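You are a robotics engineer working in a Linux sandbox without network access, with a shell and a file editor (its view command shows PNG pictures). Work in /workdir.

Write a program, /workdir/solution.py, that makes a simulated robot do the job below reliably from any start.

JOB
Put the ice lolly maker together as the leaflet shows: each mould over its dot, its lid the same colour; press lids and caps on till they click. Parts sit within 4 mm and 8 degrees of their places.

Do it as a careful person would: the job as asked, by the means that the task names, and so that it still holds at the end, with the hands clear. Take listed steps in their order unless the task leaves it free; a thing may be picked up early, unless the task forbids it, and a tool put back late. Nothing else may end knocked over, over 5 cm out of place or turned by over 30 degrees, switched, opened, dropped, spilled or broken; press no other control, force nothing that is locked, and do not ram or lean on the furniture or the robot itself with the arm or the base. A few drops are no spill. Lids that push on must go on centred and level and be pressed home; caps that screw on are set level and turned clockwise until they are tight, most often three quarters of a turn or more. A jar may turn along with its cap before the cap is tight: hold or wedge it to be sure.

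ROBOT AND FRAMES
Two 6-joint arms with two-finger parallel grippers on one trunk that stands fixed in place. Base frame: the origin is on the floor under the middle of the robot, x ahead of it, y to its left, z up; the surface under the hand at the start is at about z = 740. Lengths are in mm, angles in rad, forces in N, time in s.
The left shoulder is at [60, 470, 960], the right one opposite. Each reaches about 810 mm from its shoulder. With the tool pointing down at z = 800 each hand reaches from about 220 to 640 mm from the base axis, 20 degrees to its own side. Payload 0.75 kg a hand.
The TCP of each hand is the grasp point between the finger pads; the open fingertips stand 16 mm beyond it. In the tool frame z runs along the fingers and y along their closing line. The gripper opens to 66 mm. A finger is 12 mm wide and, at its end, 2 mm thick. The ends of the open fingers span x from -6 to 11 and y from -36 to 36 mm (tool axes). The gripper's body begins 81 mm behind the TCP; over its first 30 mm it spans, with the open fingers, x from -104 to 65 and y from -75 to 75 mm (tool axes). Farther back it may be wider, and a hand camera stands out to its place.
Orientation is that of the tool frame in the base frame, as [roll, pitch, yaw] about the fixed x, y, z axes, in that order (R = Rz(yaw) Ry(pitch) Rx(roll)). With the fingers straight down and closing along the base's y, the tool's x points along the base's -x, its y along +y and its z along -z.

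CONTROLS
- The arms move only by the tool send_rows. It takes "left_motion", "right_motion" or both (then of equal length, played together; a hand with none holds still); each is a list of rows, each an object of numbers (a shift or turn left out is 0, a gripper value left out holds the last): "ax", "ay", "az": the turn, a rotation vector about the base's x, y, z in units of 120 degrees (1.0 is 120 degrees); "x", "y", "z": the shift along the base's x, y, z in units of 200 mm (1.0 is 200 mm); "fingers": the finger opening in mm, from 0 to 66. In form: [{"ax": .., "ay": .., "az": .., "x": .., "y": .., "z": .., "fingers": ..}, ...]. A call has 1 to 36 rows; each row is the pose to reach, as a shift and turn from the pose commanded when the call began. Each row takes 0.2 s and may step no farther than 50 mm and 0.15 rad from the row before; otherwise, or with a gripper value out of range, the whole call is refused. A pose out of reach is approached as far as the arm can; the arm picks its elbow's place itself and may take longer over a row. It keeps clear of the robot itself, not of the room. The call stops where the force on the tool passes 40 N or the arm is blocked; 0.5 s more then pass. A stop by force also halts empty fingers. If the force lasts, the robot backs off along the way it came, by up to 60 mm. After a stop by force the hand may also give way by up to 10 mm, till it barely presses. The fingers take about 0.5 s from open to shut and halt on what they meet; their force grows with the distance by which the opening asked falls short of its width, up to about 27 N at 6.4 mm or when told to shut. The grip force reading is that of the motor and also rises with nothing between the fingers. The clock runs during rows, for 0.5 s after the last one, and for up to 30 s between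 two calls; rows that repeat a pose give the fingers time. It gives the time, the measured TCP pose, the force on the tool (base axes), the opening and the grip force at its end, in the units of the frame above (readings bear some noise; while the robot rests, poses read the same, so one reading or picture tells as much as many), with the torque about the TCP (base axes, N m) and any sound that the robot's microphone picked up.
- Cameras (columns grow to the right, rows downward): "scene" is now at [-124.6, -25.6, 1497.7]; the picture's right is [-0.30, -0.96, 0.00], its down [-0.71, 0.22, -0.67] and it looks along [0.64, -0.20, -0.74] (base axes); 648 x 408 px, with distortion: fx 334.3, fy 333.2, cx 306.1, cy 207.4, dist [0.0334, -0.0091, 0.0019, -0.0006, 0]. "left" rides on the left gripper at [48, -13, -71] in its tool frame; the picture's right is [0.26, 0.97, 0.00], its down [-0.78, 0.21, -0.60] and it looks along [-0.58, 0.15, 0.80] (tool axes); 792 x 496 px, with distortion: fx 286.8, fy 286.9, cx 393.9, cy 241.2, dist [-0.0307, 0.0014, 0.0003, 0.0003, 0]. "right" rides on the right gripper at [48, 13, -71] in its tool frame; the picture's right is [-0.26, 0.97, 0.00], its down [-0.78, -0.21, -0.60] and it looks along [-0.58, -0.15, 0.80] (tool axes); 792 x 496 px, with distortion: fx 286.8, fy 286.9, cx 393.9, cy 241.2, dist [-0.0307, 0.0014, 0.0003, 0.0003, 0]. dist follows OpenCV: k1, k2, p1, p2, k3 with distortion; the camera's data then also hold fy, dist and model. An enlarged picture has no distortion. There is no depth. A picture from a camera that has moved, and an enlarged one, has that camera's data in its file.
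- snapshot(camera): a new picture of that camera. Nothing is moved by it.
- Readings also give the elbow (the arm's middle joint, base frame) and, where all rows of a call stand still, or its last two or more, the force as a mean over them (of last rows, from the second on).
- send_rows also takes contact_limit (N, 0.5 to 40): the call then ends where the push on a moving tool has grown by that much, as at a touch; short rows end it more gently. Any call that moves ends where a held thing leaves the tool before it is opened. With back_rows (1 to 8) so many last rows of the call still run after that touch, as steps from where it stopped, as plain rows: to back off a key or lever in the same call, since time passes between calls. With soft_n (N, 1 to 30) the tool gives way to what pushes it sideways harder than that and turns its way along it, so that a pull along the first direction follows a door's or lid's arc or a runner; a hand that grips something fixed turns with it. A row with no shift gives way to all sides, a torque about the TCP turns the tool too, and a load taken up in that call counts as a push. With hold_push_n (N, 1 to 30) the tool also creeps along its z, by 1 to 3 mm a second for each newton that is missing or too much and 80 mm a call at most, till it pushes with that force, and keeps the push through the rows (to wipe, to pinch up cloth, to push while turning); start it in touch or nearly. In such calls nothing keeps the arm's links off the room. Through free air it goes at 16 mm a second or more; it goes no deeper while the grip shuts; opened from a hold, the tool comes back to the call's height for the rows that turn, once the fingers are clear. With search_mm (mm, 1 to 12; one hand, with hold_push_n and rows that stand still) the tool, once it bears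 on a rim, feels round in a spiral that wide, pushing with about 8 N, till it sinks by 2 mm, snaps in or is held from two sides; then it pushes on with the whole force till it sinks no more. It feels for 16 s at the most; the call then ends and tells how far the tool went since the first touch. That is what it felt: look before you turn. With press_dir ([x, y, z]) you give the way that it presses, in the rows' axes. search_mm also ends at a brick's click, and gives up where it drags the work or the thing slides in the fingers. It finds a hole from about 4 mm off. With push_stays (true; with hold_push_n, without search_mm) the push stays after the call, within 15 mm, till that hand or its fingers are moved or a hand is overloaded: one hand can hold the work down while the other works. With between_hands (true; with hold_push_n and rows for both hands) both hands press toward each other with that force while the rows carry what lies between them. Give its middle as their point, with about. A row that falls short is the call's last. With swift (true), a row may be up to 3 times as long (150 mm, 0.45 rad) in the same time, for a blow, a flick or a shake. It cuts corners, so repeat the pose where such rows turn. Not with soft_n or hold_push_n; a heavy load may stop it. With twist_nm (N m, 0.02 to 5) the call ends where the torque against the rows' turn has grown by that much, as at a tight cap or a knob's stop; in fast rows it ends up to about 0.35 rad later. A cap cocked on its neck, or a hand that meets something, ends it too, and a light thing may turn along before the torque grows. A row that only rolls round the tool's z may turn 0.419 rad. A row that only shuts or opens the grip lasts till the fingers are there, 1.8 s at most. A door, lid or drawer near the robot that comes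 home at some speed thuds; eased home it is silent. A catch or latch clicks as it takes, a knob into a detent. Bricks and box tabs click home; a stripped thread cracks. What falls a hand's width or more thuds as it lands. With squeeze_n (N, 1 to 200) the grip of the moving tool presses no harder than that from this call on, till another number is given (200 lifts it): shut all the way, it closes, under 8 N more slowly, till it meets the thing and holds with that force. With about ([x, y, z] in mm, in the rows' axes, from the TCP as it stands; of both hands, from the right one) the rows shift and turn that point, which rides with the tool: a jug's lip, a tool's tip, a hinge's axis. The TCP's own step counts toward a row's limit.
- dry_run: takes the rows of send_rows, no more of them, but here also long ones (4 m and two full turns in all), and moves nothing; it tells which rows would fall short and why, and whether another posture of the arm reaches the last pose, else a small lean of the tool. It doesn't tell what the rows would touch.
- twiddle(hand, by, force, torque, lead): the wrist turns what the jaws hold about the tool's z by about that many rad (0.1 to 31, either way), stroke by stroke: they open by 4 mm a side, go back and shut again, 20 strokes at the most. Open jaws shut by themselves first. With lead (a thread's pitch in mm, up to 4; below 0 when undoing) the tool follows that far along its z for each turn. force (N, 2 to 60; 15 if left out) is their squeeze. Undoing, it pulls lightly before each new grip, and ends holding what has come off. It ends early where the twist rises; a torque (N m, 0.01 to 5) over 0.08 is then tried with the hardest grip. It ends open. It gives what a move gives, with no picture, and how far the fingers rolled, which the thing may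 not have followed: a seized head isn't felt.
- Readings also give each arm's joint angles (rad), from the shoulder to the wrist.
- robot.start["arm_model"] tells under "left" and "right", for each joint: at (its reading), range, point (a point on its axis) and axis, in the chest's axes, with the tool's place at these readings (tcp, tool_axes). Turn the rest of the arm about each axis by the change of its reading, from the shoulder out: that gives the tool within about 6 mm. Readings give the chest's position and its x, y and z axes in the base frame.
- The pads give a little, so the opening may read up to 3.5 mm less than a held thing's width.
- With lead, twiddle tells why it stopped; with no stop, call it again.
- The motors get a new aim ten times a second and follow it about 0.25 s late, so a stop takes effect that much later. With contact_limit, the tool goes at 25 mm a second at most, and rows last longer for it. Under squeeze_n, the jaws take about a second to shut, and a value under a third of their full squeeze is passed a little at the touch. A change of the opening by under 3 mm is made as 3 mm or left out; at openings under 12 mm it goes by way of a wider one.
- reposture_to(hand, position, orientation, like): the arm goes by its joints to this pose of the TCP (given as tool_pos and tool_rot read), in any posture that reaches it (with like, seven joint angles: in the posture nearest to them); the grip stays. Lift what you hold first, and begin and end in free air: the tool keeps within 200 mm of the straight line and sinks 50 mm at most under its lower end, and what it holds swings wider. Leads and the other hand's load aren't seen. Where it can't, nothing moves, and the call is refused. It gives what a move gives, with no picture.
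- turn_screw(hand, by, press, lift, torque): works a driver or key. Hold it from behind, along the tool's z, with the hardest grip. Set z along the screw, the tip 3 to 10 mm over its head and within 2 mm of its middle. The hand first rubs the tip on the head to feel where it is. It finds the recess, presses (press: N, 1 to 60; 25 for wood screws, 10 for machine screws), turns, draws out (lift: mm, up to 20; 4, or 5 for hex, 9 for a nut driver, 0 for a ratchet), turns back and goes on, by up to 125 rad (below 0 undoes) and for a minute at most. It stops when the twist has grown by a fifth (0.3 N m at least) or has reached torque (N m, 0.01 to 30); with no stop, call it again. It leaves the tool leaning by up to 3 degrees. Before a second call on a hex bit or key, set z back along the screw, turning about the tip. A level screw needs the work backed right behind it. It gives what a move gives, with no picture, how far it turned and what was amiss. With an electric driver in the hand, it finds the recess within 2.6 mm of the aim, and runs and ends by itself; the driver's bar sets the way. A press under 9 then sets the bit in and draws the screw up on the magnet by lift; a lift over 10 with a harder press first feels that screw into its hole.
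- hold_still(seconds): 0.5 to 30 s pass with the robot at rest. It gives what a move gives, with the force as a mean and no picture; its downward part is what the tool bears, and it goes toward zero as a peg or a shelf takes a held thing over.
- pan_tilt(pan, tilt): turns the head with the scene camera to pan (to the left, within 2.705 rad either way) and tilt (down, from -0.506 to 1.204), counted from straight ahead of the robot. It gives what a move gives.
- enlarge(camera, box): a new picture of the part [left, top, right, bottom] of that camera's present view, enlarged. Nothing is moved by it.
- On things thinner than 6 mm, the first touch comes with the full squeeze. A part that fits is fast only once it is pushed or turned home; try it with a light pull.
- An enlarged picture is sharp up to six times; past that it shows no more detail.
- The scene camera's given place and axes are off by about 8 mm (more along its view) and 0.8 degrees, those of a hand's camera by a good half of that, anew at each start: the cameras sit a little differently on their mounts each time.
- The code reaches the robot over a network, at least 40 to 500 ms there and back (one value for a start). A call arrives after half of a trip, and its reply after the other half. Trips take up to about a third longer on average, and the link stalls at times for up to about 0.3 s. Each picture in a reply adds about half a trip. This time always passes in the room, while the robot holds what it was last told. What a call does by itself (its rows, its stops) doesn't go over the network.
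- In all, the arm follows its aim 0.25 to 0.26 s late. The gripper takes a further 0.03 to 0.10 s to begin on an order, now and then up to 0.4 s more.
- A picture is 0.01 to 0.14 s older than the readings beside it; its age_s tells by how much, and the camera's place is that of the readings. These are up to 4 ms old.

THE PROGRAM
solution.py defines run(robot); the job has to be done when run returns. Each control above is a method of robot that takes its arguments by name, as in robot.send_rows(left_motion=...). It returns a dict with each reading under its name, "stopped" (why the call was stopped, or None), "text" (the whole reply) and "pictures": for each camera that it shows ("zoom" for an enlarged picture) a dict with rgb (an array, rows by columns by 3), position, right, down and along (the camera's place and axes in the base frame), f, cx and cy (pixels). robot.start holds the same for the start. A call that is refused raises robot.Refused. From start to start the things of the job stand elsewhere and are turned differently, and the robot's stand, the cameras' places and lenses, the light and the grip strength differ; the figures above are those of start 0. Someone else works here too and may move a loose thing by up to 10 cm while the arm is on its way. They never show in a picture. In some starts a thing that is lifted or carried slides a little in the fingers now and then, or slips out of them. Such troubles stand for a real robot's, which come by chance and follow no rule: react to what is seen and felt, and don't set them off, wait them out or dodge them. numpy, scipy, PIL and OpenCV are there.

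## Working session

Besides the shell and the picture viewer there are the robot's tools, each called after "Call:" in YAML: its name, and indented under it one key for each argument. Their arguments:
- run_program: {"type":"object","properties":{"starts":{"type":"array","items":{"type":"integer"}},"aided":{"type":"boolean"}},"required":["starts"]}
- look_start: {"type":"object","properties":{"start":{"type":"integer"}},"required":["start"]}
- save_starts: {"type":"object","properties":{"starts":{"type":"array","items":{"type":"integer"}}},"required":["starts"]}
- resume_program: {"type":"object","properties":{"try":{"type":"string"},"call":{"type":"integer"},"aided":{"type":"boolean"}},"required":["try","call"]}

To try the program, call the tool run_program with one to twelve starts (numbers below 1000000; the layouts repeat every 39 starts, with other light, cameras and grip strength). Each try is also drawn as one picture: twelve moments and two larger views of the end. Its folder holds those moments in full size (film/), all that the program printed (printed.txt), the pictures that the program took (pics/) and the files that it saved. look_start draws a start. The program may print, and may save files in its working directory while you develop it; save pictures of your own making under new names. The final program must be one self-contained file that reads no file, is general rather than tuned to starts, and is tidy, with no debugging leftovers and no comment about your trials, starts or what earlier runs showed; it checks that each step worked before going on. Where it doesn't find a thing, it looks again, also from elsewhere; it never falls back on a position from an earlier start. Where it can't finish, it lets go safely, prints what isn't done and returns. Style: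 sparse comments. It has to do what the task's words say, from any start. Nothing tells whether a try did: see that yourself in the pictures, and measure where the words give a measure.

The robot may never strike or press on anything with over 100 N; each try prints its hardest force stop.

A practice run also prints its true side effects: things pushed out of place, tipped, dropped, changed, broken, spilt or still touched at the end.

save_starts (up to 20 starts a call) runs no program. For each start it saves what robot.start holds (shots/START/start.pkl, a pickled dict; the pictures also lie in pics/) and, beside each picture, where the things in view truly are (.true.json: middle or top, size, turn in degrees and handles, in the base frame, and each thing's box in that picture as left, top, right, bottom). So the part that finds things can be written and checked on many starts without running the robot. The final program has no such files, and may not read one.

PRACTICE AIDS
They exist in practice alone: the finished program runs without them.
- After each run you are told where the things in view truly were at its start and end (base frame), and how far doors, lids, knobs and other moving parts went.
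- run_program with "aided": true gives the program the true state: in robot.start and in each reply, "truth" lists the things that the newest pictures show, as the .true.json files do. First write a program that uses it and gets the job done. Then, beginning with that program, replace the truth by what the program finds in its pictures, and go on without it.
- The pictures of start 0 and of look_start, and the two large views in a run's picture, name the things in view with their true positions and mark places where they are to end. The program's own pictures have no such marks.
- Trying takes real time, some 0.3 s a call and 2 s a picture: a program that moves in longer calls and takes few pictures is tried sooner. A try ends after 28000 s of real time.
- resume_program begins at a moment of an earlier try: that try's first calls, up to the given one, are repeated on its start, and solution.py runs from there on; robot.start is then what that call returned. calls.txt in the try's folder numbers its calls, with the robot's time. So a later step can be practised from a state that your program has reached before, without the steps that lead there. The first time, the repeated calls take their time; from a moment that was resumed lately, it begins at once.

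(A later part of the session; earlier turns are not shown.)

```bash
cd /workdir; cat src/b_world.py
```

```text
# ---------------------------------------------------------------- arms

class Arm:
    """Kinematics of one arm; q are its six joint angles as the motors read them."""
    LINKS = np.array([[0, 0, 0], [0, 0, 0], [59.5, 0, 300], [0, 0, 200], [0, 0, 100], [0, 0, 0]])
    TOOL = 199.8
    LOW = np.array([-2.9, -1.7, 0.62, -2.8, 0.25, -2.85])
    HIGH = np.array([2.9, 1.17, 2.9, 2.8, 2.1, 2.85])
    # A joint rests until its aim is this far off; smaller steps than STILL aren't made.
    PLAY = np.array([3.3, 13, 5.5, 2, 3, 2]) / 1000
    STILL = np.array([0.5, 0.9, 1.0, 2.0, 2.0, 2.5]) / 1000
    # The share of its slack that a resting joint keeps, and how far one reading is believed.
    EASE = np.array([1, 1, 0.5, 1, 1, 1])
    TRUST = np.array([0.6, 0.5, 0.4, 0.4, 0.4, 0.4])
    SAG = np.array([0, 0.013, 0, 0, 0, 0])
    STIFFNESS = np.array([200, 230, 450, 40, 120, 30]) * 1000.0
    # Errors: joint zeros, sag under load, pose of the foot, and what is left over at the tool.
    DOUBT = np.r_[[0.035] * 6, 0, 0.003, 0.004, 0.02, 0.02, 0, [12] * 3, [0.025] * 3, [0.5] * 3, [0.002] * 3]

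    def __init__(self, name, index):
        self.name, self.index = name, index
        self.sign = 1 if name == "right" else -1
        self.shoulder = np.array([60.0, -470.0 * self.sign, 960.0])
        self.q, self.opening, self.held, self.span = np.zeros(6), 66.0, None, 0.0
        self.slack, self.bend, self.play, self.force = self.SAG, np.zeros(6), self.PLAY, np.zeros(3)

    def chain(self, q):
        """The tool's pose, and each joint's axis and place."""
        R, p, axes, places = EYE, self.shoulder, [], []
        for k, (link, angle) in enumerate(zip(self.LINKS, q)):
            p = p + R @ link
            c, s = np.cos(angle), np.sin(angle)
            if k in (1, 2, 4):
                axes.append(R[:, 1])
                R = R @ np.array([[c, 0, s], [0, 1, 0], [-s, 0, c]])
            else:
                axes.append(R[:, 2] * self.sign)
                R = R @ np.array([[c, -s * self.sign, 0], [s * self.sign, c, 0], [0, 0, 1]])
            places.append(p)
        return pose(p + self.TOOL * R[:, 2], R), np.array(axes), np.array(places)

    def angles(self, T):
        """Joint angles for one or many tool poses; out of reach, the arm is stretched."""
        x, y, z = np.moveaxis(T[..., :3, 3] - self.TOOL * T[..., :3, 2] - self.shoulder, -1, 0)
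        upper, fore, kink = np.hypot(59.5, 300), 300.0, np.arctan2(59.5, 300)
        yaw, span = np.arctan2(y, x), np.sqrt(x * x + y * y + z * z)
        rise = np.arccos(np.clip((upper ** 2 + span ** 2 - fore ** 2) / (2 * upper * span), -1, 1))
        bend = np.arccos(np.clip((span ** 2 - upper ** 2 - fore ** 2) / (2 * upper * fore), -1, 1))
        q2, q3 = np.arctan2(np.hypot(x, y), z) - rise - kink, bend + kink
        M = Rotation.from_euler("ZY", np.stack([yaw, q2 + q3], -1)).inv().as_matrix() @ T[..., :3, :3]
        return np.stack([self.sign * yaw, q2, q3, self.sign * np.arctan2(M[..., 1, 2], M[..., 0, 2]),
                         np.arccos(np.clip(M[..., 2, 2], -1, 1)),
                         self.sign * np.arctan2(M[..., 2, 1], -M[..., 2, 0])], -1)

    def margin(self, q):
        return np.minimum(q - self.LOW, self.HIGH - q).min(-1)

    def load(self, q):
        """Torque of the arm's weight on each joint."""
        T, axes, P = self.chain(q)
        masses = [(1, 0.8, (P[1] + P[2]) / 2), (2, 0.8, (P[2] + P[4]) / 2), (5, 0.9, P[4] + T[:3, :3] @ [-15, 0, 80])]
        lever = sum((np.arange(6) <= last)[:, None] * m * (at - P) for last, m, at in masses)
        return -0.00981 * (lever[:, 1] * axes[:, 0] - lever[:, 0] * axes[:, 1])

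    def true_pose(self, q, error):
        """The tool's true pose at these readings, and its twists for each error."""
        load = self.load(q)
        T, axes, places = self.chain(q + error[:6] + error[6:12] * load)
        foot = nudge(pose(self.shoulder), error[12:18])
        shift = foot @ pose(-self.shoulder)
        T, axes, places = nudge(shift @ T, error[18:]), axes @ shift[:3, :3].T, apply(shift, places)
        joints = np.c_[np.cross(places, axes), axes].T
        return T, np.c_[joints, joints * load, twists(foot[:3, 3], EYE), twists(T[:3, 3], EYE)]

    def readings_for(self, T, error):
        """The readings at which the tool truly has this pose (or these poses)."""
        T = np.array(T)
        T[..., :3, :3] = rot(-error[21:]) @ T[..., :3, :3]
        T[..., :3, 3] -= error[18:21]
        q = self.angles(pose(self.shoulder) @ inverse(nudge(pose(self.shoulder), error[12:18])) @ T) - error[:6]
        return q - error[6:12] * self.load(q if q.ndim == 1 else self.q)


# ---------------------------------------------------------------- the filter

class World:
    def __init__(self):
        self.x, self.P = np.zeros(0), np.zeros((0, 0))
        self.arms = [Arm(name, self.claim(24)) for name in ("left", "right")]
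        for arm in self.arms:
            self.P[arm.index, arm.index] = np.diag(arm.DOUBT ** 2)
            arm.camera = Body(self.claim(6), parent=arm)
            arm.fingers = Fingers(self.claim(6), parent=arm)
        self.head = Body(self.claim(6))
        self.base = Part(self.claim(6), "base", "white")
        self.plate = Part(self.claim(6), "plate", "teal")
        self.rack = Part(self.claim(6), "rack", "wood")
        self.posts = [Part(self.claim(6), "post", "teal") for _ in range(2)]
        self.caps = [Part(self.claim(6), "cap", "white") for _ in range(2)]
        self.moulds = [Part(self.claim(6), "mould", c) for c in COLOURS]
        self.lids = [Part(self.claim(6), "lid", c) for c in COLOURS]
        self.sticks = [Part(self.claim(6), "stick", "white") for _ in range(4)]
        self.parts = [self.base, self.plate, self.rack] + self.posts + self.caps + self.moulds + self.lids + self.sticks

    def claim(self, count):
        self.x, self.P = np.pad(self.x, (0, count)), np.pad(self.P, (0, count))
        return slice(len(self.x) - count, len(self.x))

    def frame(self, body):
        """The body's pose in the room, and its twists for each entry of the state."""
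        if body is None:
            return np.eye(4), np.zeros((6, len(self.x)))
        if isinstance(body, Arm):
            J = np.zeros((6, len(self.x)))
            T, J[:, body.index] = body.true_pose(body.q, self.x[body.index])
            return T, J
        outer, J = self.frame(body.parent)
        T = outer @ nudge(body.T, self.x[body.index])
        J[:, body.index] = twists(T[:3, 3], outer[:3, :3])
        return T, J

    def pose(self, body):
        if body is None or isinstance(body, Arm):
            return self.frame(body)[0]
        return self.pose(body.parent) @ nudge(body.T, self.x[body.index])

    def relative(self, body, other):
        return inverse(self.pose(other)) @ self.pose(body)

    def put(self, body, parent, T, shift, turn, pivot=(0, 0, 0)):
        """Starts the body afresh at T in its parent, with these doubts."""
        body.parent, body.T, body.known = parent, T, True
        self.x[body.index] = self.P[body.index] = self.P[:, body.index] = 0
        self.loosen(body, shift, turn, pivot)

    def loosen(self, body, shift, turn, pivot=(0, 0, 0)):
        """Adds doubt along and about the parent's axes; the turn is about a point of the body."""
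        M = twists(body.T[:3, :3] @ pivot, EYE) * np.r_[np.ones(3) * shift, np.ones(3) * turn]
        self.P[body.index, body.index] += M @ M.T

    def moved(self, arm, q):
        """New readings: what was left over at the tool fades with the way."""
        keep = np.exp(-norm((q - arm.q) * [500, 500, 400, 200, 200, 100]) / 150)
        rest = slice(arm.index.stop - 6, arm.index.stop)
        self.x[rest] *= keep
        self.P[rest] *= keep
        self.P[:, rest] *= keep
        self.P[rest, rest] += np.diag(arm.DOUBT[-6:] ** 2 * (1 - keep ** 2))
        arm.q = q

    def doubt(self, body, other, point=(0, 0, 0)):
        """Covariance of a point of the body as seen from the other body."""
        (T, J), (_, K) = self.frame(body), self.frame(other)
        A = np.c_[EYE, np.cross(apply(T, point), EYE)] @ (J - K)
        return A @ self.P @ A.T, A

    def correct(self, A, miss, sigma):
        """A measurement: A times the state's error is that miss."""
        gain = self.P @ A.T @ np.linalg.inv(A @ self.P @ A.T + np.diag(np.ones(len(A)) * np.square(sigma)))
        self.x += gain @ miss
        self.P -= gain @ A @ self.P

    def outline(self, view, body, others):
        """The body's edge points that this view can show against another colour."""
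        T = self.pose(body)
        scale = view.scale(apply(T, body.middle))
        X, N, tangents, tones = body.edges(apply(inverse(T), view.eye), max(5 * scale, 1.5))
        X, N, tangents = apply(T, X), N @ T[:3, :3].T, tangents @ T[:3, :3].T
        keep = view.shows(X)
        if body.kind == "fingers" or not keep.any():
            return X[keep], N[keep], tangents[keep], tones[keep]
        across = unit(np.cross(tangents, X - view.eye))
        D = X + across * (np.sign((across * N).sum(1)) * 2 * view.scale(X))[:, None] - view.eye
        length = np.linalg.norm(D, axis=1)
        for other, place in others + [(body, T)]:
            middle = apply(place, other.middle) - view.eye
            near = keep & (np.linalg.norm(np.cross(D, middle), axis=1) < length * (other.radius + other.height / 2 + 9))
            back = inverse(place)
            for solid in other.solids if near.any() else ():
                t, inside = solid.crossings(np.tile(apply(back, view.eye), (near.sum(), 1)), D[near] @ back[:3, :3].T)
                ahead = (t - 1) * length[near, None] < -np.where(other is body, 5, 2)
                alike = (tones[near] == solid.colour)[:, None] & (solid.colour != "grey")
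                keep[near] &= ~(inside & (t > 0) & (ahead | alike)).any(1)
        for arm in self.arms:
            if arm is view.camera.parent or arm is body.parent:
                back = inverse(self.pose(arm))
                keep &= ~arm.fingers.hide(apply(back, view.eye), (X - view.eye) @ back[:3, :3].T)
        return X[keep], N[keep], tangents[keep], tones[keep]

    def seek(self, view, body, X, n, tones):
        """Moves the estimate to where the outline suits the picture best within its doubt."""
        C, A = self.doubt(body, view.camera, apply(inverse(self.pose(body)), X.mean(0)))
        variances, axes = np.linalg.eigh(C)
        sigmas = np.sqrt(np.maximum(variances, 1e-6))
        uv = view.project(X)
        rates = [np.abs(((view.project(X + axis) - uv) * n).sum(1)).mean() for axis in axes.T]
        stride = 1.2
        while np.prod([2 * int(2.8 * s * r / stride) + 1 for s, r in zip(sigmas, rates)]) > 14000:
            stride *= 1.1
        steps = [np.arange(-int(2.8 * s * r / stride), int(2.8 * s * r / stride) + 1) * stride / r
                 for s, r in zip(sigmas, rates)]
        grid = np.stack(np.meshgrid(*steps), -1).reshape(-1, 3)
        some = slice(None, None, len(X) // 70 + 1)
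        score = view.contrast(X[some], n[some], tones[some], grid @ axes.T, 2 + 0.7 * stride)
        best = grid[(score - 0.012 * ((grid / sigmas) ** 2).sum(1)).argmax()]
        self.x += self.P @ A.T @ axes @ (best / sigmas ** 2)
        return 2.5 + stride

    def sight(self, view, body, need=0.5, spread=None):
        """Fits the body to the picture. Gives the share of its outline found, or None out of view."""
        prior = self.x.copy()
        others = [(p, self.pose(p)) for p in self.parts if p.known and p is not body]
        for _ in range(12):
            view.T, K = self.frame(view.camera)
            X, N, tangents, tones = self.outline(view, body, others)
            if len(X) < 12:
                self.x = prior
                return None
            uv, n = view.normals(X, N, tangents)
            g = np.stack([((view.project(X + 0.01 * e) - uv) * n).sum(1) * 100 for e in EYE], 1)
            G, A = np.c_[g, np.cross(X, g)], self.frame(body)[1] - K
            S = A @ self.P @ A.T
            if spread is None:
                spread = max(1.7, 1.3 * np.sqrt(np.percentile(((G @ S) * G).sum(1), 80)))
                if spread > 4.5:
                    spread = self.seek(view, body, X, n, tones)
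                    continue
            miss, found = view.find_edges(uv, n, tones, spread)
            # Each outline may also be shifted and fattened a little in the picture.
            H, S = np.c_[G, n, np.ones(len(n))], block_diag(S, np.diag([0.15, 0.15, 0.3]) ** 2)
            noise = np.hypot(max(0.4, 0.25 * spread), 0.15 / view.scale(X))
            aim, left = miss + G @ A @ (self.x - prior), miss
            for width in (1.0, 0.6, 0.45):
                w = found * min(1, 60 / len(X)) / noise ** 2 / (1 + (left / (width * spread + 0.3)) ** 2) ** 2
                information = (H.T * w) @ H
                damping = np.linalg.inv(np.eye(9) + information @ S)
                pull = damping @ (H.T * w) @ aim
                left = aim - H @ S @ pull
            self.x = prior + self.P @ A.T @ pull[:6]
            if spread < 1.5:
                break
            spread *= 0.65
        share = (found & (np.abs(left) < 0.8 + 0.2 / view.scale(X))).mean()
        if share < need or pull @ S @ pull > 30:
            self.x = prior
            return min(share, need - 0.01)
        PA = self.P @ A.T
        self.P -= PA @ (damping @ information)[:6, :6] @ PA.T
        self.P = (self.P + self.P.T) / 2
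        return share

    def hunt(self, views, part):
        """Searches the part's own doubt for the pose that suits these views; gives the views that show it."""
        others = [(p, self.pose(p)) for p in self.parts if p.known and p is not part]
        variances, axes = np.linalg.eigh(self.P[part.index, part.index])
        axes = axes * np.sqrt(np.maximum(variances, 0))
        outlines, stiffness = [], np.zeros((6, 6))
        for view in views:
            view.T = self.pose(view.camera)
            X, N, tangents, _ = self.outline(view, part, others)
            if len(X) >= 12:
                X, N, tangents = (a[::len(X) // 130 + 1] for a in (X, N, tangents))
                uv, n = view.normals(X, N, tangents)
                rates = np.array([(view.project(X + 0.1 * (t[:3] + np.cross(t[3:], X))) - uv) * 10
                                  for t in (self.frame(part)[1][:, part.index] @ axes).T])
                outlines.append((view, uv, n, rates))
                stiffness += (rates * n).sum(2) @ (rates * n).sum(2).T / len(X)
        if not outlines:
            return []
        random = np.random.default_rng(0)
        tries = random.normal(size=(4000, 6)) * np.linspace(0, 1.5, 4000)[:, None]
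        for blur in 3.0, 2.5, 2.0, 1.5, 1.2, 1.0:
            score = np.mean([view.nearness(uv + np.tensordot(tries, rates, 1), n, blur) for view, uv, n, rates in outlines], 0)
            best = tries[np.argsort(0.004 * (tries ** 2).sum(1) - score)[:int(20 * blur ** 2)]]
            scatter = np.linalg.cholesky(np.linalg.inv(4 * np.eye(6) + 8 * stiffness / blur ** 2))
            tries = np.r_[best, random.choice(best, 2500) + random.normal(size=(2500, 6)) @ scatter.T]
        self.x[part.index] += axes @ best[0]
        return [view for view, *_ in outlines]

    def best_fit(self, part, parent, starts, fit, need=0.55):
        """Keeps the best fit from several starts: each a bonus, a pose and its doubts."""
        best = (0, part.known, part.parent, part.T, self.x, self.P)
        x, P = self.x, self.P
        for bonus, *start in starts:
            self.x, self.P = x.copy(), P.copy()
            self.put(part, parent, *start)
            share = fit() or 0
            if share >= need and share + bonus > best[0]:
                best = (share + bonus, True, parent, part.T, self.x, self.P)
        score, part.known, part.parent, part.T, self.x, self.P = best
        return score > 0

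    def gripped(self, part, arm, turn=0.0):
        """The part's pose between the fingers, turned so much about their line, and its doubts."""
        T = pose(PADS, rot(EYE[1] * turn)) @ pose(-PADS) @ self.relative(part, arm)
        x, y, z = apply(inverse(T), PADS)
        pivot = np.array([WEBS[np.abs(WEBS - x).argmin()], y, z] if part.flat else [0, 0, z])
        T[1, 3] -= apply(T, pivot)[1]
        return T, [2, 0.5 + part.flat, 2], [0.025 + 0.04 * part.flat, 0.06, 0.025], pivot

    def fit_held(self, views, part, need, wide=False):
        """Fits a part that may have slid or turned between the fingers. A turn has to be borne out better."""
        def fit():
            self.hunt(views, part)
            self.put(part, arm, *self.gripped(part, arm))
            shares = [self.sight(view, part, 0.4, 2.0) for view in self.hunt(views, part)]
            turned = lean(inverse(before) @ self.relative(part, arm))
            return np.mean([share for share in shares if share is not None] or 0) - min(2.5 * turned, 0.15)

        arm, before = part.parent, self.relative(part, part.parent)
        turns = np.arange(-5, 6) * 0.2 if wide else [0]
        return self.best_fit(part, arm, [(0, *self.gripped(part, arm, turn)) for turn in turns], fit, need)

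    def regain(self, view, part):
        """Fits a part that has slid a little on the table."""
        starts = [(0, nudge(self.pose(part), np.r_[0, 0, 0, UP * turn]), [7, 7, 0.3], [0.002, 0.002, 0.03])
                  for turn in (0, -0.06, 0.06)]
        return self.best_fit(part, None, starts, lambda: self.sight(view, part, 0.55))

    def candidates(self, view, part, area, rest, yaws):
        """Poses in that area, lying like `rest`, at which the part's outline suits the picture, best first."""
        view.T = self.pose(view.camera)
        step, cell = (5.0, 150) if part.flat else (2.5, 50)
        grid = np.mgrid[area[0]:area[1]:step, area[2]:area[3]:step].reshape(2, -1).T
        grid = np.c_[grid, np.full(len(grid), apply(rest, part.middle)[2])]
        tone = np.maximum(view.map("yellow"), view.map("green")) if part is self.base else view.map(part.colour)
        around = int({"base": 130, "plate": 24, "rack": 24}.get(part.kind, 4) / view.scale(grid.mean(0)))
        tone = cv2.dilate((tone > 0.3).astype(np.float32), np.ones((around, around)))
        grid = grid[sample(tone, view.project(grid + rest[2, 2] * 0.4 * part.middle)) > 0.5]
        cells = np.unique(grid[:, :2] // cell, axis=0, return_inverse=True)[1].ravel()
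        found = []
        for k, yaw in itertools.product(set(cells), yaws):
            R = rot(UP * yaw) @ rest[:3, :3]
            places = grid[cells == k] - R @ part.middle
            T = pose(places.mean(0), R)
            X, N, tangents, tones = part.edges(apply(inverse(T), view.eye), 12 if part.flat else 4)
            some = slice(None, None, len(X) // 50 + 1)
            X, N, tangents = apply(T, X[some]), N[some] @ R.T, tangents[some] @ R.T
            score = view.contrast(X, view.normals(X, N, tangents)[1], tones[some], places - T[:3, 3],
                                  step / view.scale(T[:3, 3]) * (1.2 if part.flat else 0.8))
            found += [(score[j], pose(places[j], R)) for j in np.argsort(-score)[:20 // len(yaws) + 1]]
        others = [(p, inverse(self.pose(p))) for p in self.parts
                  if p.known and p.colour == part.colour and part not in p.holders()]
        best = []
        for score, T in sorted(found, key=lambda f: -f[0]):
            if not score > 0.22 or len(best) == 5:
                break
            line = apply(T, part.middle) + np.outer(np.arange(0, 200, 4), unit(view.eye - T[:3, 3]))
            taken = any(p.distance(apply(back, line)).min() < 1 for p, back in others)
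            if not taken and all(norm((T - B)[:2, 3]) > 15 for _, B in best):
                best.append((score, T))
        return best

    def find(self, view, part, area, fallen):
        """Looks for the part anywhere in the area (x from, x to, y from, y to), standing or also fallen."""
        def fit():
            share = self.sight(view, part, 0.55, 10 if part.flat else 3.5)
            return share and share - 0.12 * (lean(part.T) > 1)

        starts = []
        for k, rest in enumerate(part.standing + part.fallen * fallen):
            lying, propped = abs(rest[2, 2]) < 0.5, part.flat and k > 0
            yaws = np.arange(0, 360 if part is self.base or lying else 1 + 179 * part.flat, 5 + 5 * lying) * DEG
            if any(p.parent is part for p in self.parts):
                yaws = heading(self.pose(part)) + np.arange(-85, 90, 5) * DEG
            tilt = 0.08 if propped else 0.03 if lying else 0.002
            doubts = [40, 40, 0.3 + 8 * propped], [tilt, tilt, 0.1 * (part.flat or lying)], part.middle
            starts += [(score, T, *doubts) for score, T in self.candidates(view, part, area, rest, yaws)]
        return self.best_fit(part, None, starts, fit)
```

```bash
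cd /workdir; cat src/c_rig.py src/d_plan.py
```

```text
# ---------------------------------------------------------------- the robot

def tool_axes(azimuth, tilt, roll=0.0):
    """Fingers down, their tips leaning toward the azimuth; the camera is on the near side."""
    turns = np.stack(np.broadcast_arrays(azimuth, np.pi - np.asarray(tilt), roll), -1)
    return Rotation.from_euler("ZYX", turns).as_matrix()


def raised(T, height):
    T = np.array(T)
    T[..., 2, 3] += height
    return T


def tip_height(tool):
    return apply(tool, [[-3.5, 0, 16], [8.5, 0, 16]])[:, 2].min()


def between(A, B, t):
    return nudge(A, t * np.r_[B[:3, 3] - A[:3, 3], rotvec(B[:3, :3] @ A[:3, :3].T)])


def gap(A, B):
    return norm(A[:3, 3] - B[:3, 3]), norm(rotvec(A[:3, :3] @ B[:3, :3].T))


def eased(path):
    """The path without its start, slowing down toward its end."""
    while len(path) > 2 and norm(path[-1] - path[-2]) < 1e-4:
        path = path[:-1]
    last = path[-1] - path[-2]
    return path[1:-1] + [path[-1] - share * last for share in ((0.4, 0.12, 0) if norm(last) > 0.02 else (0,))]


class Rig:
    """Moves the arms to true poses and takes the pictures."""

    def __init__(self, robot, world):
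        self.robot, self.world, self.clicked = robot, world, False
        self.read(robot.start)
        for arm in world.arms:
            mount = inverse(arm.chain(arm.q)[0]) @ camera_pose(robot.start["pictures"][arm.name])
            world.put(arm.camera, arm, mount, [4.5, 4, 5], 0.008)

    def call(self, control, **arguments):
        try:
            reply = getattr(self.robot, control)(**arguments)
        except self.robot.Refused as refusal:
            raise Trouble(f"{control} was refused: {refusal}")
        self.clicked |= any(sound in str(reply.get("heard")) for sound in ("snap", "click"))
        return reply

    def read(self, reply):
        for arm in self.world.arms:
            R = Rotation.from_euler("xyz", reply[arm.name + "_tool_rot"]).as_matrix()
            self.world.moved(arm, arm.angles(pose(reply[arm.name + "_tool_pos"], R)))
            arm.opening = float(reply[arm.name + "_opening"])
            arm.force = np.array(reply[arm.name + "_ft_force"], float)
        return reply

    def readings_for(self, arm, T):
        return arm.readings_for(T, self.world.x[arm.index])

    def send(self, arm, aims, fingers=None, **options):
        """Gives the motors these aims in turn. False if the arm didn't get through them."""
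        last = origin = arm.chain(arm.q + arm.slack)[0]
        poses = []
        for aim in aims:
            T = arm.chain(aim)[0]
            shift, turn = gap(T, last)
            count = int(max(shift / 45, turn / 0.14)) + 1
            poses += [between(last, T, (k + 1) / count) for k in range(count)]
            last = T
        poses.append(last)
        for first in range(0, len(poses), 36):
            rows = []
            for T in poses[first:first + 36]:
                step = np.r_[(T[:3, 3] - origin[:3, 3]) / 200, rotvec(T[:3, :3] @ origin[:3, :3].T) / (120 * DEG)]
                rows.append(dict(zip(("x", "y", "z", "ax", "ay", "az"), step.tolist())))
                if fingers is not None:
                    rows[-1]["fingers"] = float(fingers)
            origin = T
            reply = self.read(self.call("send_rows", **{arm.name + "_motion": rows}, **options))
            done = not reply["stopped"] and "out of reach" not in reply["text"]
            arm.slack, arm.bend = (aims[-1] - arm.q, arm.bend) if done else (arm.SAG, np.zeros(6))
            if arm.held and arm.opening < arm.span / 2:
                part, arm.held = arm.held, None
                part.known, part.parent = False, None
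                raise Trouble(f"the {part.name} slipped out of the fingers")
            if not done:
                return False
        return True

    def follow(self, arm, path, bend=None, **options):
        """Leads the joints along the path, taking up their play wherever one reverses.

        With a bend the hand may be in touch, and the aims lie that much beyond the path.
        """
        before = slack = np.clip(arm.slack - arm.bend, -arm.play, arm.play)
        arm.bend = np.zeros(6) if bend is None else bend
        start, q, run, aims = arm.q, arm.q, np.zeros(6), []
        for goal in path:
            step = np.where(np.abs(goal - q) > arm.STILL, goal - q, 0)
            slack = np.where(step == 0, slack * arm.EASE, np.sign(step) * arm.play)
            run = np.where(run * step < 0, step, run + step)
            q = q + step
            aims.append(q + slack + arm.bend)
        if not self.send(arm, aims, **options):
            return False
        if bend is None:
            near = np.abs(q - start).max() < 0.12
            swing = np.abs(slack - before) / arm.play
            learn = (swing > 1.5) & near & (np.abs(run) > 0.002)
            over = (arm.q - q) * np.sign(slack) / 2
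            arm.play = np.clip(arm.play - 0.12 * over * learn, 0.5 * arm.PLAY, 1.5 * arm.PLAY)
            slid = (np.abs(run) > 0.002) & ((arm.q - q + run) * np.sign(run) > 0.0015)
            expected = np.where(slid, np.sign(run) * arm.play, np.clip(arm.slack, -arm.play, arm.play))
            arm.slack = arm.slack + (arm.TRUST if near else 0.8) * (expected - arm.slack)
        return True

    def creep(self, arm, goal, point, push=None):
        """A short move of a point of the tool. The elbow rests if a slight lean makes up for it."""
        T, J = self.world.frame(arm)
        J, tip = J[:, arm.index][:, :6], apply(T, point)
        A = np.r_[J[:3] + np.cross(J[3:].T, tip).T, 40 * J[3:]]
        miss = np.r_[apply(goal, point) - tip, 40 * rotvec(goal[:3, :3] @ T[:3, :3].T)]
        step = np.linalg.lstsq(A * [1, 1, 0, 1, 1, 1], miss, rcond=None)[0]
        if norm(A @ step - miss) > 40 * 1.1 * DEG:
            step = np.linalg.solve(A, miss)
        return self.follow(arm, [arm.q + step], None if push is None else -push * A[2] / arm.STIFFNESS)

    def straight(self, arm, start, goals, step=28.0):
        """Joint angles along straight lines through these true tool poses."""
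        path = []
        for a, b in zip([start] + goals, goals):
            shift, turn = gap(a, b)
            count = int(max(shift, turn * 250) / step) + 1
            path += [self.readings_for(arm, between(a, b, (k + 1) / count)) for k in range(count)]
        return path

    def jointwise(self, arm, start, goal, floor):
        """Joint angles from start to a true pose, with the tool no lower than the floor."""
        end = self.readings_for(arm, goal)
        path = []
        for q in np.linspace(start, end, int(norm((end - start) * [13, 13, 11, 7, 8, 7])) + 2)[1:-1]:
            T = arm.true_pose(q, self.world.x[arm.index])[0]
            q = self.readings_for(arm, raised(T, max(0.0, floor - T[2, 3])))
            path.append(np.clip(q, arm.LOW - 0.1, arm.HIGH + 0.04))
        return path + [end]

    def line(self, arm, goals, step=28.0, **options):
        return self.follow(arm, eased([arm.q] + self.straight(arm, self.world.pose(arm), goals, step)), **options)

    def grip(self, arm, opening, **options):
        return self.send(arm, [arm.q + arm.slack] * 2, fingers=opening, **options)

    def hand_view(self, arm):
        picture = self.call("snapshot", camera=arm.name)["pictures"][arm.name]
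        self.world.moved(arm, arm.angles(camera_pose(picture) @ inverse(arm.camera.T)))
        return View(picture, arm.camera)

    def aim_head(self):
        self.read(self.call("pan_tilt", pan=0.0, tilt=0.93))
        self.overview = View(self.call("snapshot", camera="scene")["pictures"]["scene"], self.world.head)
        self.world.put(self.world.head, None, self.overview.T, 8, 0.014)

    def head_view(self, points, focal):
        """Enlarged pictures of the scene camera that cover these points, joined into one."""
        wide = self.overview
        wide.T = self.world.pose(self.world.head)
        limit = np.array(wide.free.shape[::-1])
        size = np.ceil(limit * max(wide.f[0] / focal, 1 / 6))
        uv = np.clip(wide.project(np.array(points, float)), 0, limit)
        counts = np.ceil(np.ptp(uv, axis=0) / (0.94 * size)).clip(1).astype(int)
        middle, tiles = (uv.min(0) + uv.max(0)) / 2, []
        for place in itertools.product(*map(range, counts)):
            corner = np.clip(middle + (place - (counts - 1) / 2) * 0.92 * size - size / 2, 0, limit - size).round()
            box = np.r_[corner, corner + size].astype(int).tolist()
            tiles.append(self.call("enlarge", camera="scene", box=box)["pictures"]["zoom"])
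        f = tiles[0]["f"]
        low = np.min([np.array([-t["cx"], -t["cy"]]) * f / t["f"] for t in tiles], axis=0)
        high = np.max([(t["rgb"].shape[1::-1] - np.array([t["cx"], t["cy"]])) * f / t["f"] for t in tiles], axis=0)
        whole = np.zeros((*(high - low).round().astype(int)[::-1], 3), np.uint8)
        for t in tiles:
            k = f / t["f"]
            M = np.array([[k, 0, -k * t["cx"] - low[0]], [0, k, -k * t["cy"] - low[1]]])
            cv2.warpAffine(np.ascontiguousarray(t["rgb"]), M, whole.shape[1::-1], whole, borderMode=cv2.BORDER_TRANSPARENT)
        return View(dict(tiles[0], rgb=whole, cx=-low[0], cy=-low[1]), self.world.head)
# ---------------------------------------------------------------- choosing grips

# Width between the fingers; how far they open; the height in the part that the fingertips reach down to
# and how far they may miss it; the hand's least and greatest lean; how deep the part goes into its seat;
# how hard it may be pushed at the rim, on the way in and at the end.
Handling = namedtuple("Handling", "width opening tip band least most depth forces")
HANDLING = {"post": Handling(16.5, 32, 50.0, 5.0, 9, 57, 16, (4, 12, 4)),
            "plate": Handling(14.2, 44, -5.0, 2.0, 0, 48, 16, (4, 8, 0)),
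            "plate's end": Handling(43.5, 64, -5.0, 2.0, 0, 48, 16, (4, 8, 0)),
            "cap": Handling(21.0, 36, 3.6, 1.8, 0, 48, 9, (8, 8, 8)),
            "mould": Handling(33.0, 48, 76.0, 2.5, 0, 54, 70, (8, 12, 4)),
            "lid": Handling(41.0, 54, 2.8, 2.0, 0, 48, 9, (8, 8, 8)),
            "stick": Handling(14.2, 30, 82.0, 5.0, 18, 54, 62, (4, 12, 4))}
AZIMUTHS = np.arange(-180, 180, 10) * DEG


def handling(part, grip):
    return HANDLING["plate's end" if abs(grip[0, 3]) > 80 and part.flat else part.kind]


def poses(p, R):
    T = np.tile(np.eye(4), (*R.shape[:-2], 1, 1))
    T[..., :3, :3], T[..., :3, 3] = R, p
    return T


TURNS = poses(0, rot(AZIMUTHS[:, None] * UP))


def hand_points(opening):
    z = np.array([16, 9, 2, -6, -15, -26, -38, -50, -62])
    x0, x1, y0, y1 = (np.interp(-z, -Fingers.SECTIONS[:, 0], Fingers.SECTIONS[:, k]) for k in range(1, 5))
    fingers = [np.c_[x, side * (opening / 2 + y), z]
               for x in (x0, (x0 + x1) / 2, x1) for y in (y0, y1) for side in (-1, 1)]
    body = [itertools.product((-22, 22), np.linspace(-78, 78, 9), (-76, -100)),
            itertools.product((42, 65), (-25, 0, 25), (-68, -96)),
            itertools.product((-115, -70), (-21, 21), (-100, -142)),
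            itertools.product((-30, 30), (-30, 30), (-130, -170, -210))]
    return np.concatenate(fingers + [list(points) for points in body])


def grips(part, T):
    """Poses of the tool in the frame of a part at T, each with a cost."""
    how, fallen, out = HANDLING[part.kind], lean(T) > 1, []
    ways = itertools.product((-8, -4, 0, 4, 8), WEBS) if part.flat else [(0, 0)]
    tilts = range(42, 142, 6) if fallen else range(how.least, how.most + 1, 3)
    for (roll, across), tilt in itertools.product(ways, tilts):
        R, slant = tool_axes(0.0, tilt * DEG, roll * DEG), np.sin(tilt * DEG)
        ahead = (3.5 if fallen else 7) if part.slender else 4
        tip = max(how.tip, TABLE + 1.5 - apply(T, [-across, 0, 0])[2]) if part.flat else how.tip
        grip = pose(R=rot(UP * np.pi / 2 * part.flat)) @ pose([ahead * slant, across, tip + 6 * slant] - R @ [2.5, 0, 16], R)
        effort = (tilt - 45) / 50 if fallen else tilt / (22 if part.flat else 28)
        out.append((grip, effort ** 2 + (roll / 6) ** 2 + (across / 90) ** 2))
    return out


class Planner:
    def __init__(self, world):
        self.world, self.leaflets, self.shunned = world, [], []

    def clearance(self, X, skip):
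        """How far these points are from the table, the robot's trunk, the leaflets and the known parts."""
        trunk = np.maximum(X[..., 0] - 188, X[..., 2] - 840)
        room = np.min([X[..., 2] - TABLE, trunk] + [leaflet.distance(X) - 10 for leaflet in self.leaflets], axis=0)
        for part in self.world.parts:
            if part.known and part is not skip:
                T = self.world.pose(part)
                near = np.linalg.norm(X - apply(T, part.middle), axis=-1) < np.hypot(part.radius, part.height / 2) + 30
                room[near] = np.minimum(room[near], part.distance(apply(inverse(T), X[near])))
        return room

    def costs(self, arm, tools, part, opening, lift):
        """What speaks against each of these tool poses; infinite where it can't be taken."""
        error = self.world.x[arm.index]
        q, above = (arm.readings_for(raised(tools, h), error) for h in (-4, lift))
        margin = np.minimum(arm.margin(q), arm.margin(above))
        cost = np.where(margin > 0, (np.maximum(0.3 - margin, 0) / 0.3) ** 2, np.inf)
        cost += 0.25 * q[:, 3] ** 2 + 0.08 * q[:, 5] ** 2 + 3 * np.maximum(0.6 - q[:, 4], 0)
        cost += 5 * np.maximum(1.25 - q[:, 2], 0) ** 2
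        hand = hand_points(opening)
        some = np.isfinite(cost)
        X = hand @ tools[some, :3, :3].transpose(0, 2, 1) + tools[some, None, :3, 3]
        back = 16 - hand[:, 2]
        need, wish = 1.2 + 0.08 * back, 1.5 + 0.2 * np.minimum(back, 80)
        spare = ((self.clearance(X, part) - need) / wish).min(1)
        cost[some] += np.where(spare > 0, 2 * np.maximum(1 - spare, 0) ** 2, 30 - 30 * spare)
        # Bottles of another job stand to the left.
        among = np.minimum(np.minimum(X[..., 1] - 295, TABLE + 100 - X[..., 2]), X[..., 0] - 380)
        cost[some] += np.clip(among.max(1) / 5, 0, 4)
        for other, T in self.shunned:
            alike = np.linalg.norm(tools[:, :3] - T[:3], axis=1) < [0.5, 0.5, 0.5, 40]
            cost += (0.7 * alike[:, 3] + 1.5 * alike.all(1)) * (other is arm)
        return cost

    def best_turn(self, arm, part, T, grip, lift):
        """The best tool pose for holding the part at T in this grip, and its cost."""
        turns = TURNS[[0, len(TURNS) // 2]] if part.flat else TURNS
        tools = T @ turns @ grip
        cost = self.costs(arm, tools, part, handling(part, grip).opening, lift)
        return tools[cost.argmin()], cost.min()

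    def carry(self, arm, part, start, goal, lifts):
        """The best grip for taking the part from start to goal: cost, and the tool's pose at the start."""
        best = (np.inf, None)
        for grip, cost in sorted(grips(part, start), key=lambda g: g[1]):
            if cost < best[0]:
                tool, first = self.best_turn(arm, part, start, grip, lifts[0])
                if cost + first < best[0]:
                    best = min(best, (cost + first + self.best_turn(arm, part, goal, grip, lifts[1])[1], tool),
                               key=lambda b: b[0])
        return best
```

```bash
cd /workdir; sed -n 1,300p src/e_job.py
```

```text
# ---------------------------------------------------------------- looking and moving

AREA = (215, 790, -540, 420)


class Worker:
    def __init__(self, robot):
        self.world = World()
        self.rig, self.planner = Rig(robot, self.world), Planner(self.world)
        self.table_edge, self.racked, self.begun = None, False, False

    def look(self, view, wanted=()):
        """Fits the standing parts that the picture shows; gives those that it bears out."""
        world, arm, seen = self.world, view.camera.parent, set()
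        if arm and not arm.held:
            world.sight(view, arm.fingers)
        view.T = world.pose(view.camera)
        for part in dict.fromkeys([world.base, *wanted, *world.parts]):
            near = view.scale(apply(world.pose(part), part.middle)) < 1.1 and part is not world.rack
            if part.known and not isinstance(part.parent, Arm) and (near or part in wanted):
                need = 0.42 if part in wanted and part is not world.base else 0.55
                share = world.sight(view, part, need)
                if share is not None and (share >= need or part is world.base and part in wanted and world.regain(view, part)):
                    seen.add(part)
        return seen

    def close_up(self, *parts):
        points = [apply(self.world.pose(part), UP * part.height * k) for part in parts for k in (0, 1)]
        return self.rig.head_view([(np.min(points, 0) + np.max(points, 0)) / 2], 2000)

    def sees(self, arm, part):
        """Whether the hand's camera, or else the head's, shows the part where it is taken to be."""
        wanted = [part] + [holder for holder in part.holders() if holder is not self.world.rack]
        return part in self.look(self.rig.hand_view(arm), wanted) or part in self.look(self.close_up(part), wanted)

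    def check(self, arm, part):
        if not self.sees(arm, part):
            raise Trouble(f"the {part.name} isn't seen where it should be")

    def survey(self):
        """Looks over the table and searches what is new or has moved; gives those parts."""
        world = self.world
        for arm in world.arms:
            self.park(arm)
        if not world.head.known:
            self.rig.aim_head()
            self.planner.leaflets = [Leaflet(self.rig.overview, side) for side in (0, -600)]
            self.table_edge = self.rig.overview.table_edge()
        view = self.rig.head_view(list(itertools.product(AREA[:2], AREA[2:], (TABLE, TABLE + 110))), 1300)
        for part in world.parts:
            if part.known and part.parent is None:
                world.loosen(part, [2, 2, 0], [0, 0, 0.02 * part.flat])
                share = world.sight(view, part)
                part.known = share is None or share >= 0.5
        lost = self.missing()
        for _ in range(2):
            self.search(view, AREA)
        self.look(view, [part for part in world.parts if part.known and part.parent is world.rack])
        return lost

    def missing(self):
        world = self.world
        first = world.moulds + [world.base, world.plate, world.rack] + world.lids + world.caps
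        return [part for part in first + (world.posts + world.sticks) * self.racked if not part.known]

    def search(self, view, area):
        """Looks for each missing part where it came from and where it was going, then all over the area."""
        world = self.world
        for part in self.missing():
            for seat in part.places[::-1]:
                if seat.holder and seat.part in (None, part) and not part.known and world.best_fit(
                        part, seat.holder, [(0, seat.T, 0.5, [0.02, 0.02, 0])], lambda: world.sight(view, part),
                        0.55 if seat.part else 0.7):
                    seat.take(part)
            if not part.known and world.find(view, part, area, self.begun):
                part.unseat()
                if part is world.rack and not self.racked:
                    self.fill_rack(view)

    def sweep(self):
        """Searches with the hands' cameras for what the head doesn't see."""
        for arm in self.world.arms[::-1]:
            for x, y in (330, -380), (500, -370), (470, -160), (310, -100):
                if self.missing():
                    azimuth = np.arctan2(y + 470, x - 60) * arm.sign
                    self.travel(arm, pose([x, y * arm.sign, 1000], tool_axes(azimuth, (x - 400) / 500)))
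                    view = self.rig.hand_view(arm)
                    self.look(view)
                    middle = view.hit(view.centre, TABLE)[0]
                    self.search(view, np.clip(np.repeat(middle[:2], 2) + [-220, 220, -220, 220],
                                              np.repeat(AREA[::2], 2), np.repeat(AREA[1::2], 2)))

    def fill_rack(self, view):
        world = self.world
        T = world.pose(world.rack)
        teal = [sample(view.map("teal"), view.project(apply(T, list(itertools.product([x], (-25, 25), range(35, 90, 5))))))
                for x in (-45, 45)]
        end = 45 if teal[1].sum() > teal[0].sum() else -45
        for part, (x, y) in zip(world.posts + world.sticks, itertools.product((end, 0, -end), (-25, 25))):
            foot = pose([x, y, 9 if part.kind == "post" else 4])
            world.put(part, world.rack, foot, [0.5, 0.5, 0.3], [0.015, 0.015, 0], UP * 12)
        self.racked = True

    def calibrate(self):
        """Lets each hand look at the base from two sides."""
        world = self.world
        x, y = world.pose(world.base)[:2, 3]
        before = world.x.copy(), world.P.copy(), world.base.T
        try:
            for arm in world.arms:
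                for azimuth, tilt, dx, dy, z in (30, 10, -100, -90, 950), (75, 25, -40, -150, 920):
                    self.travel(arm, pose([x + dx, y + dy * arm.sign, z], tool_axes(azimuth * arm.sign * DEG, tilt * DEG)))
                    if world.base not in self.look(self.rig.hand_view(arm), [world.base]):
                        raise Trouble(f"the {arm.name} hand doesn't see the base")
            self.park(world.arms[1])
            start = world.base.T
            if world.base not in self.look(self.close_up(world.base), [world.base]) or world.base.T is not start:
                raise Trouble("the base has moved")
        except Trouble:
            world.x, world.P, world.base.T = before
            raise

    def within_reach(self, arm, T):
        T = T.copy()
        while self.rig.readings_for(arm, T)[2] < arm.LOW[2] - 0.06:
            T[:2, 3] += 3 * unit(arm.shoulder[:2] - T[:2, 3])
        return T

    def ceiling(self):
        """A height that clears everything on the table."""
        world = self.world
        tops = [world.pose(p)[2, 3] + p.height for p in world.parts if p.known and not isinstance(p.parent, Arm)]
        return max(tops + [TABLE + 120]) + 25

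    def floor(self, arm):
        """The height of the tool at which it and its load clear everything."""
        if not arm.held:
            return self.ceiling() + 25
        return self.ceiling() + (45 if arm.held.flat else max(25, gap(self.world.pose(arm), self.world.pose(arm.held))[0]))

    def travel(self, arm, goal, **options):
        self.park(self.world.arms[arm is self.world.arms[0]])
        self.cross(arm, goal, **options)

    def cross(self, arm, goal, **options):
        """Up, across above everything, and down to the goal."""
        world, rig = self.world, self.rig
        start, goal, floor = world.pose(arm), self.within_reach(arm, goal), self.floor(arm)
        rise, fall = ([self.within_reach(arm, raised(T, h)) for h in np.linspace(0, floor - T[2, 3], 4)[1:] if h > 3]
                      for T in (start, goal))
        path = rig.straight(arm, start, rise)
        path += rig.jointwise(arm, path[-1] if path else arm.q, (fall or [goal])[-1], floor - 10)
        path += rig.straight(arm, (fall or [goal])[-1], fall[-2::-1] + [goal])
        if not rig.follow(arm, eased([arm.q] + path), **options) and gap(world.pose(arm), goal)[0] > 25:
            raise Trouble(f"the {arm.name} hand was stopped on its way")

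    def park(self, arm):
        T = pose([330 if arm.held else 260, -480 * arm.sign, 1040], tool_axes(0, 0))
        if gap(T, self.world.pose(arm))[0] > 40:
            self.cross(arm, T)

    def lift(self, arm, height):
        self.rig.line(arm, [self.within_reach(arm, raised(self.world.pose(arm), height))])

    def settle(self, arm, goal, point, side, band, tries):
        """Brings a point of the tool that near to the goal's, sideways and in height. Gives the miss."""
        free = True
        for left in range(tries, -1, -1):
            miss = apply(self.world.pose(arm), point) - apply(goal, point)
            level = abs(miss[2]) < band
            if level and norm(miss[:2]) < side or not left or not free:
                return miss
            if norm(miss) > 26:
                free = self.rig.line(arm, [goal])
            else:
                free = self.rig.creep(arm, raised(goal, miss[2] * level), point)

    def sink(self, arm, goal, point, depth, forces):
        """Lowers a point of the tool to the goal's; gives the height left.

        Where it sticks it pushes, up to these forces: at the rim, on the way in, and at the end.
        """
        def height():
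            return apply(self.world.pose(arm), point)[2] - apply(goal, point)[2]

        push = 0
        for _ in range(30):
            before = height()
            step = min(22, before - 8) if 13 < before < depth - 6 else np.clip(before + 1, 1, 5)
            went = self.rig.creep(arm, raised(goal, before - step), point, push)
            gain = before - height()
            if self.rig.clicked or height() < -2.8 or not went:
                break
            if gain > step + 3:
                push = max(push - 4, 0)
            elif gain < 0.3 * step or height() < 0:
                if push >= forces[2 if height() < 3 else 0 if height() > depth - 8 else 1]:
                    break
                push += 4
        return height()


# ---------------------------------------------------------------- the job

class Seat:
    """A place for one of these parts: in another part, or on the table if the holder is None."""

    def __init__(self, parts, holder, T):
        self.parts, self.holder, self.T, self.part = parts, holder, T, None
        self.final = bool(holder) and holder.kind != "rack"
        self.depth = HANDLING[parts[0].kind].depth if self.final else holder.height - T[2, 3] if holder else 2.0
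        self.snaps = self.unclicked = self.final and parts[0].kind in ("cap", "lid")
        self.presses = 0
        # A part that is let go within this height of home stays in the seat.
        self.reach = 6 if self.snaps else 3

    def take(self, part):
        part.unseat()
        if self.final:
            self.part, part.seat = part, self

    @property
    def filled(self):
        return bool(self.part) and self.part.known

    @property
    def due(self):
        """Whether there is work left that is worth trying."""
        return not self.filled or self.unclicked and self.presses < 3


class Job(Worker):
    def __init__(self, robot):
        super().__init__(robot)
        w = self.world
        self.stages = [[Seat(w.posts, w.base, pose([x, 0, 12])) for x in SOCKET_X],
                       [Seat([w.plate], w.base, pose([0, 0, 84]))],
                       [Seat(w.caps, w.plate, pose([x, 0, 7.5])) for x in SOCKET_X],
                       [Seat([mould], w.plate, pose([DOT_X[mould.colour], 0, -62.9])) for mould in w.moulds],
                       [Seat([lid], mould, pose([0, 0, 79])) for lid, mould in zip(w.lids, w.moulds)],
                       [Seat(w.sticks, lid, pose([0, 0, -42])) for lid in w.lids]]
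        self.seats = [seat for stage in self.stages for seat in stage]
        self.tries = 0

    def resting(self, part):
        """The part's pose; in a holder, without the slight lean that its play allows."""
        T = self.world.pose(part)
        return pose(T[:3, 3], rot(UP * heading(T))) if part.parent else T

    def overlap(self, part, tool):
        """How far the fingertips reach below the part's top."""
        T = self.world.pose(part)
        return T[2, 3] + max(part.height * T[2, 2], 0) + part.radius * np.sin(lean(T)) - tip_height(tool)

    def goal(self, seat):
        """The pose that the part is to have."""
        world = self.world
        if seat.holder is None:
            return seat.T
        if seat.parts == [world.plate]:
            a, b = (apply(world.pose(socket.part), UP * 85) for socket in self.stages[0])
            return pose((a + b) / 2 - UP * 13.2, rot(UP * np.arctan2(*(b - a)[1::-1])))
        return pose(apply(world.pose(seat.holder) @ seat.T, UP * seat.depth) - UP * seat.depth)

    def tool_for(self, arm, T, like):
        """The tool pose, turned like the given one, that brings the held part to T."""
        grip = inverse(self.world.relative(arm.held, arm))
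        R = (inverse(T) @ like @ inverse(grip))[:3, :3]
        turn = np.arctan2(R[1, 0] - R[0, 1], R[0, 0] + R[1, 1])
        return T @ pose(R=rot(UP * (np.pi * round(turn / np.pi) if arm.held.flat else turn))) @ grip

    def spare_seats(self, part, lying):
        """Free places on the table that both hands reach, where the part can stand or also lie."""
        if part.flat:
            return []
        spots = np.array(list(itertools.product((50, 75, 100), range(-200, 201, 25), [0]))) + EYE[0] * self.table_edge
        room = np.min([other.distance(apply(inverse(self.world.pose(other)), spots + UP * TABLE))
                       for other in self.world.parts if other.known and other is not part], axis=0)
        cost = np.abs(spots[:, 1]) + 20 * np.maximum(70 - room, 0)
        places = [pose(spots[k]) @ T for k in np.argsort(cost + 0.5 * spots[:, 0])[:3] for T in part.standing]
        if lying:
            side = pose(-EYE[0] * part.height / 2) @ part.fallen[0]
            places += [pose(spots[np.argmin(cost - 2 * spots[:, 0])]) @ turn @ side for turn in TURNS[::4]]
        return [Seat([part], None, T) for T in places]

    def choose(self, stage):
        """The next move: its cost, the tool's pose at the grip, the arm, the part and its seat.

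        Far seats come first. What no one hand carries well goes by way of the table or of a nearer seat.
        """
        def cheapest(moves):
            return min(moves, key=lambda move: move[0])

        def move(part, start, seat, extra):
            lifts = (35 if start[2, 3] < TABLE + 30 else seat.depth + 12, seat.depth + 12)
            cost, tool, arm = cheapest((*self.planner.carry(arm, part, start, self.goal(seat), lifts), arm)
                                       for arm in self.world.arms)
            return cost + extra, tool, arm, part, seat

        loose = [p for p in dict.fromkeys(p for seat in stage for p in seat.parts) if p.known and not p.seat]
```

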